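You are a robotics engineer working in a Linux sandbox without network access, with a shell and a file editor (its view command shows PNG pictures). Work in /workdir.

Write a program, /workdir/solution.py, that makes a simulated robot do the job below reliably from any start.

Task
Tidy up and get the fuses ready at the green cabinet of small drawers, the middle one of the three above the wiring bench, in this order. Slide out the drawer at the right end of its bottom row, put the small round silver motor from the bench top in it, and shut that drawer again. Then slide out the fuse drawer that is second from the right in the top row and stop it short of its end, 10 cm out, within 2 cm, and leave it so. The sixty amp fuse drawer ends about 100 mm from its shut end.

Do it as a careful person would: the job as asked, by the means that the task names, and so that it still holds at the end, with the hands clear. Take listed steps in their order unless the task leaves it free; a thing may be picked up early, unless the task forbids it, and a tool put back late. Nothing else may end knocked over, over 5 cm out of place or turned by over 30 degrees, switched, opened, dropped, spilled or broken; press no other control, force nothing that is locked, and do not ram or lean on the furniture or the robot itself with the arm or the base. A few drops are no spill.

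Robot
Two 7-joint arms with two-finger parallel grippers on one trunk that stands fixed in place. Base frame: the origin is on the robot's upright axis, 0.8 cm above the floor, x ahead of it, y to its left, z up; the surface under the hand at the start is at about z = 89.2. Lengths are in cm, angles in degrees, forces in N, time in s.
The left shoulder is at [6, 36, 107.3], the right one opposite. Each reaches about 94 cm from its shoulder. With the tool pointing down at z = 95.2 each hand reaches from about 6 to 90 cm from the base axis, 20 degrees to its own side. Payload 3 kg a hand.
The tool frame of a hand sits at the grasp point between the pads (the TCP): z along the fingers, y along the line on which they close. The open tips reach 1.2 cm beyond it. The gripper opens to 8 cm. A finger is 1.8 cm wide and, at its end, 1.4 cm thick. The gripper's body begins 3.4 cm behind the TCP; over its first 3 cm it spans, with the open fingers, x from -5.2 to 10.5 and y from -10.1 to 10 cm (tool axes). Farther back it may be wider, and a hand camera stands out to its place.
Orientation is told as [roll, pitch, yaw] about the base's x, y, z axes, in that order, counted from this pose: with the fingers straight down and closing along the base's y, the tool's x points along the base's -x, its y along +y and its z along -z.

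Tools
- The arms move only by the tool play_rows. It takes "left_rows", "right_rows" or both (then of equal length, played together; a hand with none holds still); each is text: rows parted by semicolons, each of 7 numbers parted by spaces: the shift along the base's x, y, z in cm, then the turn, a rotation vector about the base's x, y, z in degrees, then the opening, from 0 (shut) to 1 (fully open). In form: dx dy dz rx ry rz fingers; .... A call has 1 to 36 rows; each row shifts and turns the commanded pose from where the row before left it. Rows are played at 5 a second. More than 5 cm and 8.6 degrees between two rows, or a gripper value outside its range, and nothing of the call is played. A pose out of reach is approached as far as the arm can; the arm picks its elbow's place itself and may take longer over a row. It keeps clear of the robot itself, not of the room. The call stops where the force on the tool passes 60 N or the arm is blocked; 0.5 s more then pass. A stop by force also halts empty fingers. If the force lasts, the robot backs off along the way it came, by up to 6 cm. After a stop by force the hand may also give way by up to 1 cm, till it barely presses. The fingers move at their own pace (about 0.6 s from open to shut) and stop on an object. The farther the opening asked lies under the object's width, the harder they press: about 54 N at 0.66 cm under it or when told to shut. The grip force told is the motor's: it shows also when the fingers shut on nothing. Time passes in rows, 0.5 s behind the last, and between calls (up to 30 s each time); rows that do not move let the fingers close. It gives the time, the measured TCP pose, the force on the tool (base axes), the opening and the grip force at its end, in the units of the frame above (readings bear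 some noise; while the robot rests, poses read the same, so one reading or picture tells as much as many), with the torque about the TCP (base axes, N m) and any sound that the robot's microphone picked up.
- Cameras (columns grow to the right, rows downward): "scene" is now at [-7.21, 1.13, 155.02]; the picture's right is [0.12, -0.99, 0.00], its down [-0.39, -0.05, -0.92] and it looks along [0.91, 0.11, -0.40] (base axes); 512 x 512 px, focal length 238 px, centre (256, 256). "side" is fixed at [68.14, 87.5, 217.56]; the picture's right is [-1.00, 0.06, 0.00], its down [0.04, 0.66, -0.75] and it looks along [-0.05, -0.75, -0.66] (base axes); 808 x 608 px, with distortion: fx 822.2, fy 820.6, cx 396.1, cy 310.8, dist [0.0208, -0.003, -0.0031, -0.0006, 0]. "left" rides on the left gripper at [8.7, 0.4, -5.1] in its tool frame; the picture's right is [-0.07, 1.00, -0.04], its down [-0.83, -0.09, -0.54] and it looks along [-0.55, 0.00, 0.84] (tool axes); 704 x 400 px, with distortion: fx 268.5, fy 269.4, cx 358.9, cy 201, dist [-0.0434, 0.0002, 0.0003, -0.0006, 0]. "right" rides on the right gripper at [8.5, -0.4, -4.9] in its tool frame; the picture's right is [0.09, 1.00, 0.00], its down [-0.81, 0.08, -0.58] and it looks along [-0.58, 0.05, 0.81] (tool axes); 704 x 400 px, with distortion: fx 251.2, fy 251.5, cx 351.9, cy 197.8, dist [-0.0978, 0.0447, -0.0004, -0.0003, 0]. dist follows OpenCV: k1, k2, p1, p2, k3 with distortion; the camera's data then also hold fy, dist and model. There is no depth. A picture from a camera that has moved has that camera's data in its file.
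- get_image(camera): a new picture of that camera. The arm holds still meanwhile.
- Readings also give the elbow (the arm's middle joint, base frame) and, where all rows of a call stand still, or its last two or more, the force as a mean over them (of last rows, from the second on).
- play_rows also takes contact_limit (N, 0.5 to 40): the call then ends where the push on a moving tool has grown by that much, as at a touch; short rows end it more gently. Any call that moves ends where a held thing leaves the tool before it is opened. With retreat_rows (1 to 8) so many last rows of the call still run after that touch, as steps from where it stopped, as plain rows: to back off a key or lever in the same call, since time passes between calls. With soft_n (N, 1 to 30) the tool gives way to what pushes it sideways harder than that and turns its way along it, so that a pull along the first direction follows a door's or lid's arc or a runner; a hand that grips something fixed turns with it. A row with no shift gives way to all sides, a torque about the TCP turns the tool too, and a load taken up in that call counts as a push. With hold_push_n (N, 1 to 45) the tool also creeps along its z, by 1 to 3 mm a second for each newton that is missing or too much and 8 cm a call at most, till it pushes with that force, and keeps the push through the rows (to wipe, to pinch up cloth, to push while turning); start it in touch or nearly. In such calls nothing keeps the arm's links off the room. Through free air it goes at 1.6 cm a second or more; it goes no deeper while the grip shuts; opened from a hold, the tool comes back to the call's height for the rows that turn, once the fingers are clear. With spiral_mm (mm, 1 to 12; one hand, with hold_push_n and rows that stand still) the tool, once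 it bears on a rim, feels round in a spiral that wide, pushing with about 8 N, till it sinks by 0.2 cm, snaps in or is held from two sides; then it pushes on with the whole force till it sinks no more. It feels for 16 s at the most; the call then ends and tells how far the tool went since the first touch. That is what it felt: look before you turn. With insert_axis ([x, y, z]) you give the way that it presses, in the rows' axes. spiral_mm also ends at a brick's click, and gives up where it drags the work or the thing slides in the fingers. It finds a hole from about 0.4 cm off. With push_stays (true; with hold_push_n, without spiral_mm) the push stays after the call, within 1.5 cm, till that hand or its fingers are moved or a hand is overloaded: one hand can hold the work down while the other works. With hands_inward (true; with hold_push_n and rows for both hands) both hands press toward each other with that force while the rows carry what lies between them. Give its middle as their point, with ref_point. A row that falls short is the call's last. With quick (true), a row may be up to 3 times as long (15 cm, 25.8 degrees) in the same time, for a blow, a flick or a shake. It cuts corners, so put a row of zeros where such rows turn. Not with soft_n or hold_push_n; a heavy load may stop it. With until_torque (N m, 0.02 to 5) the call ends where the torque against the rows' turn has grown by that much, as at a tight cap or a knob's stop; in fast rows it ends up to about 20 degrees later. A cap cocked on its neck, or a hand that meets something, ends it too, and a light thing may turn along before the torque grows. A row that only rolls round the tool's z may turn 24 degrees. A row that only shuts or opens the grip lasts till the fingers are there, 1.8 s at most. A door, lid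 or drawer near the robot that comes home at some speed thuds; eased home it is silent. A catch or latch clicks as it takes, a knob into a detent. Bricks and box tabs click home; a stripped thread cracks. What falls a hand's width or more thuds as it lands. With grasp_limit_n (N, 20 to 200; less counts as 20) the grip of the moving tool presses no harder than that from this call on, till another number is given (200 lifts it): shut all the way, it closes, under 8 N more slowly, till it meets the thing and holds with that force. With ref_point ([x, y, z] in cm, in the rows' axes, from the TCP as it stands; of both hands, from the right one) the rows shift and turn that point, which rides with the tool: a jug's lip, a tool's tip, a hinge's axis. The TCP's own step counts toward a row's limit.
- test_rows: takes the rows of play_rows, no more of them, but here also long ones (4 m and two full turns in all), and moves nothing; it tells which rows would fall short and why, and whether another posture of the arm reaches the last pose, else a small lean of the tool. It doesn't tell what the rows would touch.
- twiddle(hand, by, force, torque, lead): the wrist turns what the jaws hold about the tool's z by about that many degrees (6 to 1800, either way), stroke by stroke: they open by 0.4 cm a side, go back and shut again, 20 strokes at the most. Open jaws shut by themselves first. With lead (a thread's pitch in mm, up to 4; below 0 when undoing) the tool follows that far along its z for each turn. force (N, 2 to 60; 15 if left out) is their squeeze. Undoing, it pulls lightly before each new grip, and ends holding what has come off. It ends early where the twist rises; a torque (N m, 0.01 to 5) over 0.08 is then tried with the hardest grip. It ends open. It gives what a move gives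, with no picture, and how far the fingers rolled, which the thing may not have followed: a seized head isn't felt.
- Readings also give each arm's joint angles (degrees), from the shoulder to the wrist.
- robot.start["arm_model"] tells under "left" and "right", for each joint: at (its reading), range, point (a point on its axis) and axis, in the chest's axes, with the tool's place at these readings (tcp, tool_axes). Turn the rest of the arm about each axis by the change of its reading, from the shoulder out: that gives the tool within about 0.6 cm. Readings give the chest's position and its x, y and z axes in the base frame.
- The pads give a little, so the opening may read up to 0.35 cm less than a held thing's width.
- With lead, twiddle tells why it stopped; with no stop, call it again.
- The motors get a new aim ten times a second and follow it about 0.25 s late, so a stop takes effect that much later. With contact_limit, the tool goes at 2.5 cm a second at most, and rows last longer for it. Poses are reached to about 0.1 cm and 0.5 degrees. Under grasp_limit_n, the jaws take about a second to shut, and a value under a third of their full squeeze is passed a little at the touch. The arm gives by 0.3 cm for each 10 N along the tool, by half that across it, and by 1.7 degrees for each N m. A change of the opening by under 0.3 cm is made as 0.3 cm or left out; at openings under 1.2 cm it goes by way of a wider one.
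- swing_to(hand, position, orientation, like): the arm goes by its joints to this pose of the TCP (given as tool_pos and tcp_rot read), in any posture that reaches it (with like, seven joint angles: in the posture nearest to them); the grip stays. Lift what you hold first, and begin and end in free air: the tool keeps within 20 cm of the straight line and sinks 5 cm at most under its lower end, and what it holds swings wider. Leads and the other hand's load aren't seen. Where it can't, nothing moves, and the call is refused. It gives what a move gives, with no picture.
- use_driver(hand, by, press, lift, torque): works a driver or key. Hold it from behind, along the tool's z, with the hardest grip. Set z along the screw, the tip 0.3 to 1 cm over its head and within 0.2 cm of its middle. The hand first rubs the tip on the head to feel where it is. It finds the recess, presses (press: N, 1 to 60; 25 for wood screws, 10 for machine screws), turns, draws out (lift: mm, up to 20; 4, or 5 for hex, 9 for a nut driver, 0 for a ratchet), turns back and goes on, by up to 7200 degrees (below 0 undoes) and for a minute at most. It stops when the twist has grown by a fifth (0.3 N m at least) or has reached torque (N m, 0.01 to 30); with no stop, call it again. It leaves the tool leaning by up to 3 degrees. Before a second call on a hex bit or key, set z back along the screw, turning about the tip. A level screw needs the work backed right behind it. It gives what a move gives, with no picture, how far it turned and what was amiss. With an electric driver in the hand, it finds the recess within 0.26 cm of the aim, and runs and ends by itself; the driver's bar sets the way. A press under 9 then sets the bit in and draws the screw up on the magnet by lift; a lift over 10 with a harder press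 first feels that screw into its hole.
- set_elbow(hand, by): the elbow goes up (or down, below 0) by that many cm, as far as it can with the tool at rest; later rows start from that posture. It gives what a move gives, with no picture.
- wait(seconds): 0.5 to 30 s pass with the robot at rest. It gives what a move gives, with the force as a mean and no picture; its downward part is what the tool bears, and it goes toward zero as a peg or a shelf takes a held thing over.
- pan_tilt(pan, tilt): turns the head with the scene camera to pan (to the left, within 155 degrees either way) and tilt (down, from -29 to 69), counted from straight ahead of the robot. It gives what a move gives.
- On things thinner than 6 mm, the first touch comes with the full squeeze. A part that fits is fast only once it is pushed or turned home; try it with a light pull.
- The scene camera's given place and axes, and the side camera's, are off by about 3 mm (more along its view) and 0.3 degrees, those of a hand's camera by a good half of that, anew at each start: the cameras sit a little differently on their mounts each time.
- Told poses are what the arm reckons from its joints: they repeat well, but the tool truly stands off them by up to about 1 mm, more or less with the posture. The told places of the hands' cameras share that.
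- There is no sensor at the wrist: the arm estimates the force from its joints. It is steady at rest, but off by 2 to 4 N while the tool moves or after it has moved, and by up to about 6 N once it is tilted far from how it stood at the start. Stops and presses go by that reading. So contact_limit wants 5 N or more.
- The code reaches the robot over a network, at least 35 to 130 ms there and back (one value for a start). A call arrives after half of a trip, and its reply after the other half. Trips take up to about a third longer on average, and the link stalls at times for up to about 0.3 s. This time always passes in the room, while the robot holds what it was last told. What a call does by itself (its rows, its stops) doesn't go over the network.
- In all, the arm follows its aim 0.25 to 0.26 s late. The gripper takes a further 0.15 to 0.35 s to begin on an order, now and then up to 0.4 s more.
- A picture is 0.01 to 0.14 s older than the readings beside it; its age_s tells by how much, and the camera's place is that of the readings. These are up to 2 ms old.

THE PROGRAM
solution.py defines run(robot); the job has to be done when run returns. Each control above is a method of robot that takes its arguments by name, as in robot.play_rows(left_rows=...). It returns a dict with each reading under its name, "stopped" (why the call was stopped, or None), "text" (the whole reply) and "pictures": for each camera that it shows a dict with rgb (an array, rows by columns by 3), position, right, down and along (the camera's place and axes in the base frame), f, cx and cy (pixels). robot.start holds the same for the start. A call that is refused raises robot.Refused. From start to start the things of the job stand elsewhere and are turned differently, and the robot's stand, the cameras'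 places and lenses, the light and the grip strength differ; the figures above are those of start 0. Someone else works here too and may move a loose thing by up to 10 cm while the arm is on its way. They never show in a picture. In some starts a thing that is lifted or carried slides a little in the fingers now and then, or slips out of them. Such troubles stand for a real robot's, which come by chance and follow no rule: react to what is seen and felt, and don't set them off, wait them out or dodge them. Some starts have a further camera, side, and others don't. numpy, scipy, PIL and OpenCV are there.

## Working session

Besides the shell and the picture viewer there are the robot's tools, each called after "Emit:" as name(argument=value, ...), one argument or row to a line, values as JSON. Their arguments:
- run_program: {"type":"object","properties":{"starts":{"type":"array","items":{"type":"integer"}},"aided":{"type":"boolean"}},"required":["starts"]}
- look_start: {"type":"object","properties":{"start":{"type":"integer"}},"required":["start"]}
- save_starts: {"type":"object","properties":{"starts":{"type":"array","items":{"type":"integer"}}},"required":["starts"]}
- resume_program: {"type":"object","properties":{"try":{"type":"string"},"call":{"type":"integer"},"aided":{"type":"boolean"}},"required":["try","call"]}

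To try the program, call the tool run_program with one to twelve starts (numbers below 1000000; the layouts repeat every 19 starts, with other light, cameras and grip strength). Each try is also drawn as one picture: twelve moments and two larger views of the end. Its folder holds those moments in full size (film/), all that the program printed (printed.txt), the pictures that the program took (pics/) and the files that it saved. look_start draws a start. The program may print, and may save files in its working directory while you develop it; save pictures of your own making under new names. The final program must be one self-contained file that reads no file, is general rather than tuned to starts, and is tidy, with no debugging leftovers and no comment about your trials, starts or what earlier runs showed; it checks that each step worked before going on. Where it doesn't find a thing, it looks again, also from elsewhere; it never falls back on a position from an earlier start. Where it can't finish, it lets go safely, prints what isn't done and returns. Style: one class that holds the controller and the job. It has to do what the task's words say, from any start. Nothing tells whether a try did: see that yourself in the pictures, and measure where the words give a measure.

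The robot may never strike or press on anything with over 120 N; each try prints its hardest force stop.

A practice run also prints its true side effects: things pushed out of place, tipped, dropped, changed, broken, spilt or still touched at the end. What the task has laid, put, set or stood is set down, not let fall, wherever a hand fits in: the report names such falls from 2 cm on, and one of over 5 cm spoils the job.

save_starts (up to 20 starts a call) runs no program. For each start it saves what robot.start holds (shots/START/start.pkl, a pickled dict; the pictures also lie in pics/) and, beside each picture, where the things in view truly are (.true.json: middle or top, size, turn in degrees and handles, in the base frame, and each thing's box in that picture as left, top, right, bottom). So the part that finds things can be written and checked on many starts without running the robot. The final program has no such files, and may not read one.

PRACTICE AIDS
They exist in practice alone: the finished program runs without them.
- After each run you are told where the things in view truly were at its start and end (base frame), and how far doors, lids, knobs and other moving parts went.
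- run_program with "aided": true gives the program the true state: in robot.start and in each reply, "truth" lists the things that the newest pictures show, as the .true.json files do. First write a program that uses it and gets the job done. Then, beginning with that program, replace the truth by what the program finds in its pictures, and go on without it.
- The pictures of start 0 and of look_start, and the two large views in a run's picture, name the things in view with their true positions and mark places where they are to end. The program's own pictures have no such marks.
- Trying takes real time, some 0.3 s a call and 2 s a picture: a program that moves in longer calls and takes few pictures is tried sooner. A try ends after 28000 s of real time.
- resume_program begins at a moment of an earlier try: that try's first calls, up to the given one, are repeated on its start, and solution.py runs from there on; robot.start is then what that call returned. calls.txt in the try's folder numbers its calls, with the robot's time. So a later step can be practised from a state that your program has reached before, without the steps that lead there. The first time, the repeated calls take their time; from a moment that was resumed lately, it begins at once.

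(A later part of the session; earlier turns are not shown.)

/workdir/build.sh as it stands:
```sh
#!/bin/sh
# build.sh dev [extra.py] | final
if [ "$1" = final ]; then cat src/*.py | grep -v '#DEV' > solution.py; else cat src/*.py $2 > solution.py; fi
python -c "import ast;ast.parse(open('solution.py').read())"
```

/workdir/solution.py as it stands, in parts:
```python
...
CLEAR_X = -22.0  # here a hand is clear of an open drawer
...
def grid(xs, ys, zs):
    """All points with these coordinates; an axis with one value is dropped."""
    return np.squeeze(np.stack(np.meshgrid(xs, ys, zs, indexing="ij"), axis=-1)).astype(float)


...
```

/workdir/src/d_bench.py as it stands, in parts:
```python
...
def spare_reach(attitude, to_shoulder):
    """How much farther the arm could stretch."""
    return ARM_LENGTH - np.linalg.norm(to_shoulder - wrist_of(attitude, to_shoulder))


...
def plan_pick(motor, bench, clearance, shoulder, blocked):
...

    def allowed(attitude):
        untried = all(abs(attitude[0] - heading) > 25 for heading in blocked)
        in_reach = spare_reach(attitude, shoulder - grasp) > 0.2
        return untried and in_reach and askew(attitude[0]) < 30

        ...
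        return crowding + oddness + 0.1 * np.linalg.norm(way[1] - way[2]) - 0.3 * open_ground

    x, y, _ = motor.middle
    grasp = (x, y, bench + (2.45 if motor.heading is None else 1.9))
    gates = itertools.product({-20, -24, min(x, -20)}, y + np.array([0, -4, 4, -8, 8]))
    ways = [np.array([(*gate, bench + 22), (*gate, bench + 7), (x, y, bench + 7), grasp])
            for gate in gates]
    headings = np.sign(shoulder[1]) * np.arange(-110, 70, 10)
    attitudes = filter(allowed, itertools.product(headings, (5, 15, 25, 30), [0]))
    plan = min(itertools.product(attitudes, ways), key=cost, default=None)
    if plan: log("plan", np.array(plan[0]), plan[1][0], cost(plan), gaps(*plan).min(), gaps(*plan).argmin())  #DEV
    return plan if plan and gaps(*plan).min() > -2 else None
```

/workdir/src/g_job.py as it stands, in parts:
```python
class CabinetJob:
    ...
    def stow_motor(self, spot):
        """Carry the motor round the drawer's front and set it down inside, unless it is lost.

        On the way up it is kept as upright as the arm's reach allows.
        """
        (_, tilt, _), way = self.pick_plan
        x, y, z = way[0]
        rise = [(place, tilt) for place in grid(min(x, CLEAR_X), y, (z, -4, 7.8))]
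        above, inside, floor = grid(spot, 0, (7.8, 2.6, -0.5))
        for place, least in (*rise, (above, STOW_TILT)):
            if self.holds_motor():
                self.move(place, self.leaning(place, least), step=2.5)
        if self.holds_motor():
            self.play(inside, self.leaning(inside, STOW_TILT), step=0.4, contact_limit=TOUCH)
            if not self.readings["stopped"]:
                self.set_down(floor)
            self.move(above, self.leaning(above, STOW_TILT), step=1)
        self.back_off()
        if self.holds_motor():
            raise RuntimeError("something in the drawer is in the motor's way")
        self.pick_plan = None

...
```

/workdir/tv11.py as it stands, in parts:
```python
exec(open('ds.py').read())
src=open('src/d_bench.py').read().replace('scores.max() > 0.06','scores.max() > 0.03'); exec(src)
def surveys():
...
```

View /workdir/runs/017_start2008/film.png

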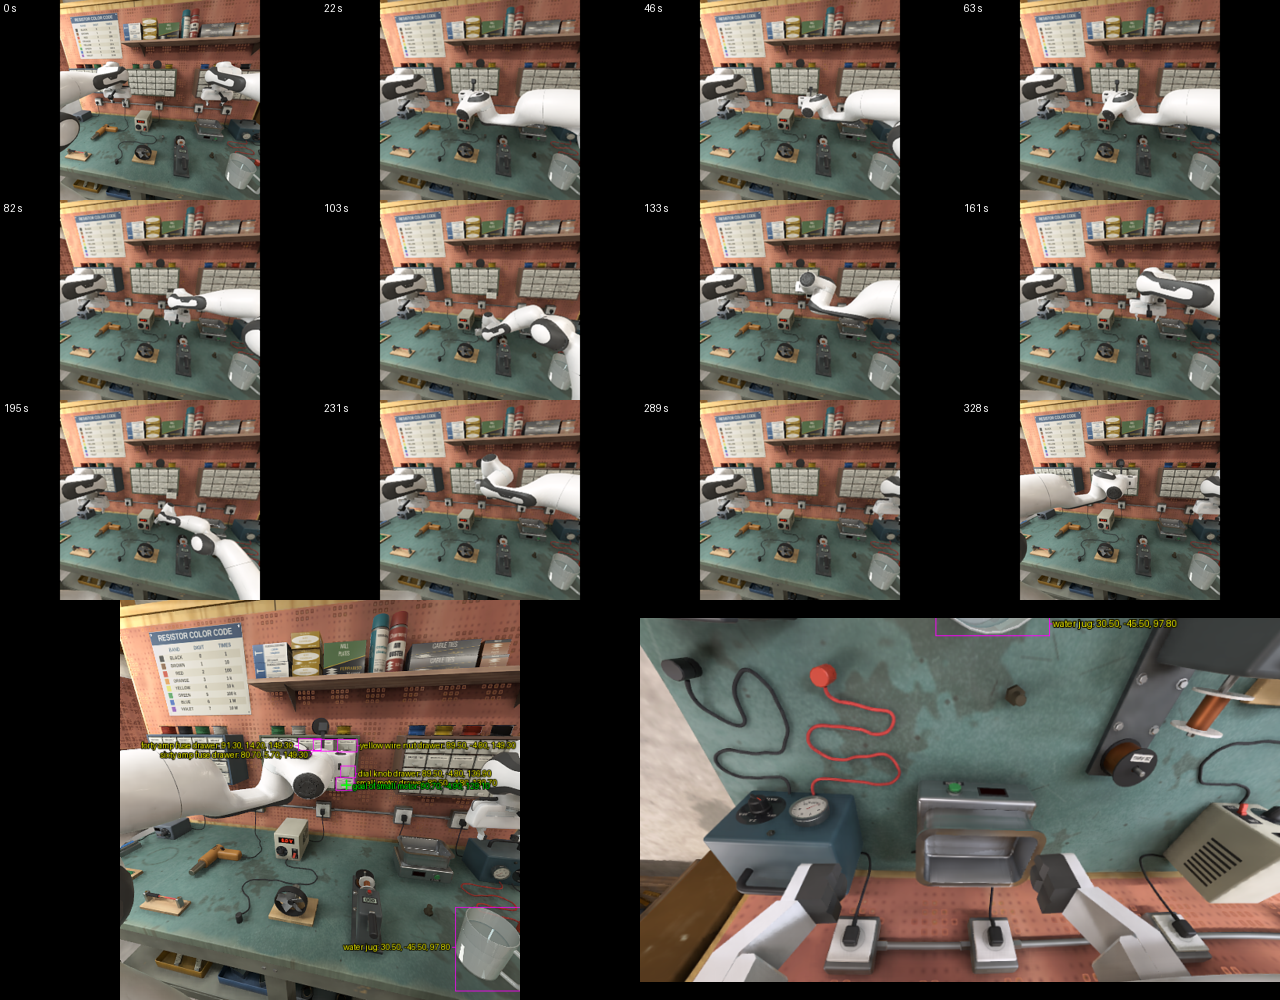

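```bash
cd /workdir && python - <<'E'
p='src/d_bench.py'; s=open(p).read()
a='''    def allowed(attitude):
        untried = all(abs(attitude[0] - heading) > 25 for heading in blocked)
        in_reach = spare_reach(attitude, shoulder - grasp) > 0.2
'''
b='''    def allowed(plan):
        attitude, way = plan
        untried = all(abs(attitude[0] - heading) > 25 for heading in blocked)
        in_reach = all(spare_reach(attitude, shoulder - corner) > 0 for corner in way)
'''
assert a in s; s=s.replace(a,b)
a='''    attitudes = filter(allowed, itertools.product(headings, (5, 15, 25, 30), [0]))
    plan = min(itertools.product(attitudes, ways), key=cost, default=None)
'''
b='''    attitudes = itertools.product(headings, (5, 15, 25, 30), [0])
    plan = min(filter(allowed, itertools.product(attitudes, ways)), key=cost, default=None)
'''
assert a in s; s=s.replace(a,b)
open(p,'w').write(s)
p='src/g_job.py'; s=open(p).read()
a='grid(min(x, CLEAR_X), y, (z, -4, 7.8))]'; b='grid(min(x, CLEAR_X), np.clip(y, -8, 8), (z, -4, 7.8))]'
assert a in s; s=s.replace(a,b)
open(p,'w').write(s)
E
./build.sh final && diff bak/final_1.py solution.py; awk 'length>100' solution.py; time python tv15.py | tail -12; cp solution.py bak/final_2.py; md5sum solution.py
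```

```text
428c428,429
<     def allowed(attitude):
---
>     def allowed(plan):
>         attitude, way = plan
430c431,432
<         return untried and askew(attitude[0]) < 30 and spare_reach(attitude, shoulder - grasp) > 1
---
>         in_reach = all(spare_reach(attitude, shoulder - corner) > 0 for corner in way)
>         return untried and in_reach and askew(attitude[0]) < 30
450,451c452,453
<     attitudes = filter(allowed, itertools.product(headings, (5, 15, 25), [0]))
<     plan = min(itertools.product(attitudes, ways), key=cost, default=None)
---
>     attitudes = itertools.product(headings, (5, 15, 25, 30), [0])
>     plan = min(filter(allowed, itertools.product(attitudes, ways)), key=cost, default=None)
695c697
<         rise = [(place, tilt) for place in grid(min(x, CLEAR_X), y, (z, -4, 7.8))]
---
>         rise = [(place, tilt) for place in grid(min(x, CLEAR_X), np.clip(y, -8, 8), (z, -4, 7.8))]
((np.float64(60.0), 30, 0), array([[-24.        ,  16.42186509, -18.15      ],
       [-24.        ,  16.42186509, -33.15      ],
       [ -0.3306183 ,  12.42186509, -33.15      ],
       [ -0.3306183 ,  12.42186509, -38.25      ]]))
left 15 [(-40, 4.4), (-20, 4.8), (0, 4.7), (20, 4.0), (40, 2.7), (60, 1.0)]
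left 25 [(-40, 7.0), (-20, 7.7), (0, 7.5), (20, 6.4), (40, 4.4), (60, 1.7)]
left 30 [(-40, 8.1), (-20, 9.0), (0, 8.8), (20, 7.5), (40, 5.2), (60, 2.0)]
left 45 [(-40, 10.7), (-20, 11.5), (0, 11.3), (20, 9.9), (40, 6.9), (60, 2.5)]
((np.float64(60.0), 30, 0), array([[-20.        ,  12.42186509, -18.15      ],
       [-20.        ,  12.42186509, -33.15      ],
       [ -0.3306183 ,  12.42186509, -33.15      ],
       [ -0.3306183 ,  12.42186509, -38.25      ]]))
72daa233d9ac6ba9d3e8ea3d1eb06c94  solution.py
real	0m12.446s
user	0m11.317s
sys	0m0.929s
```

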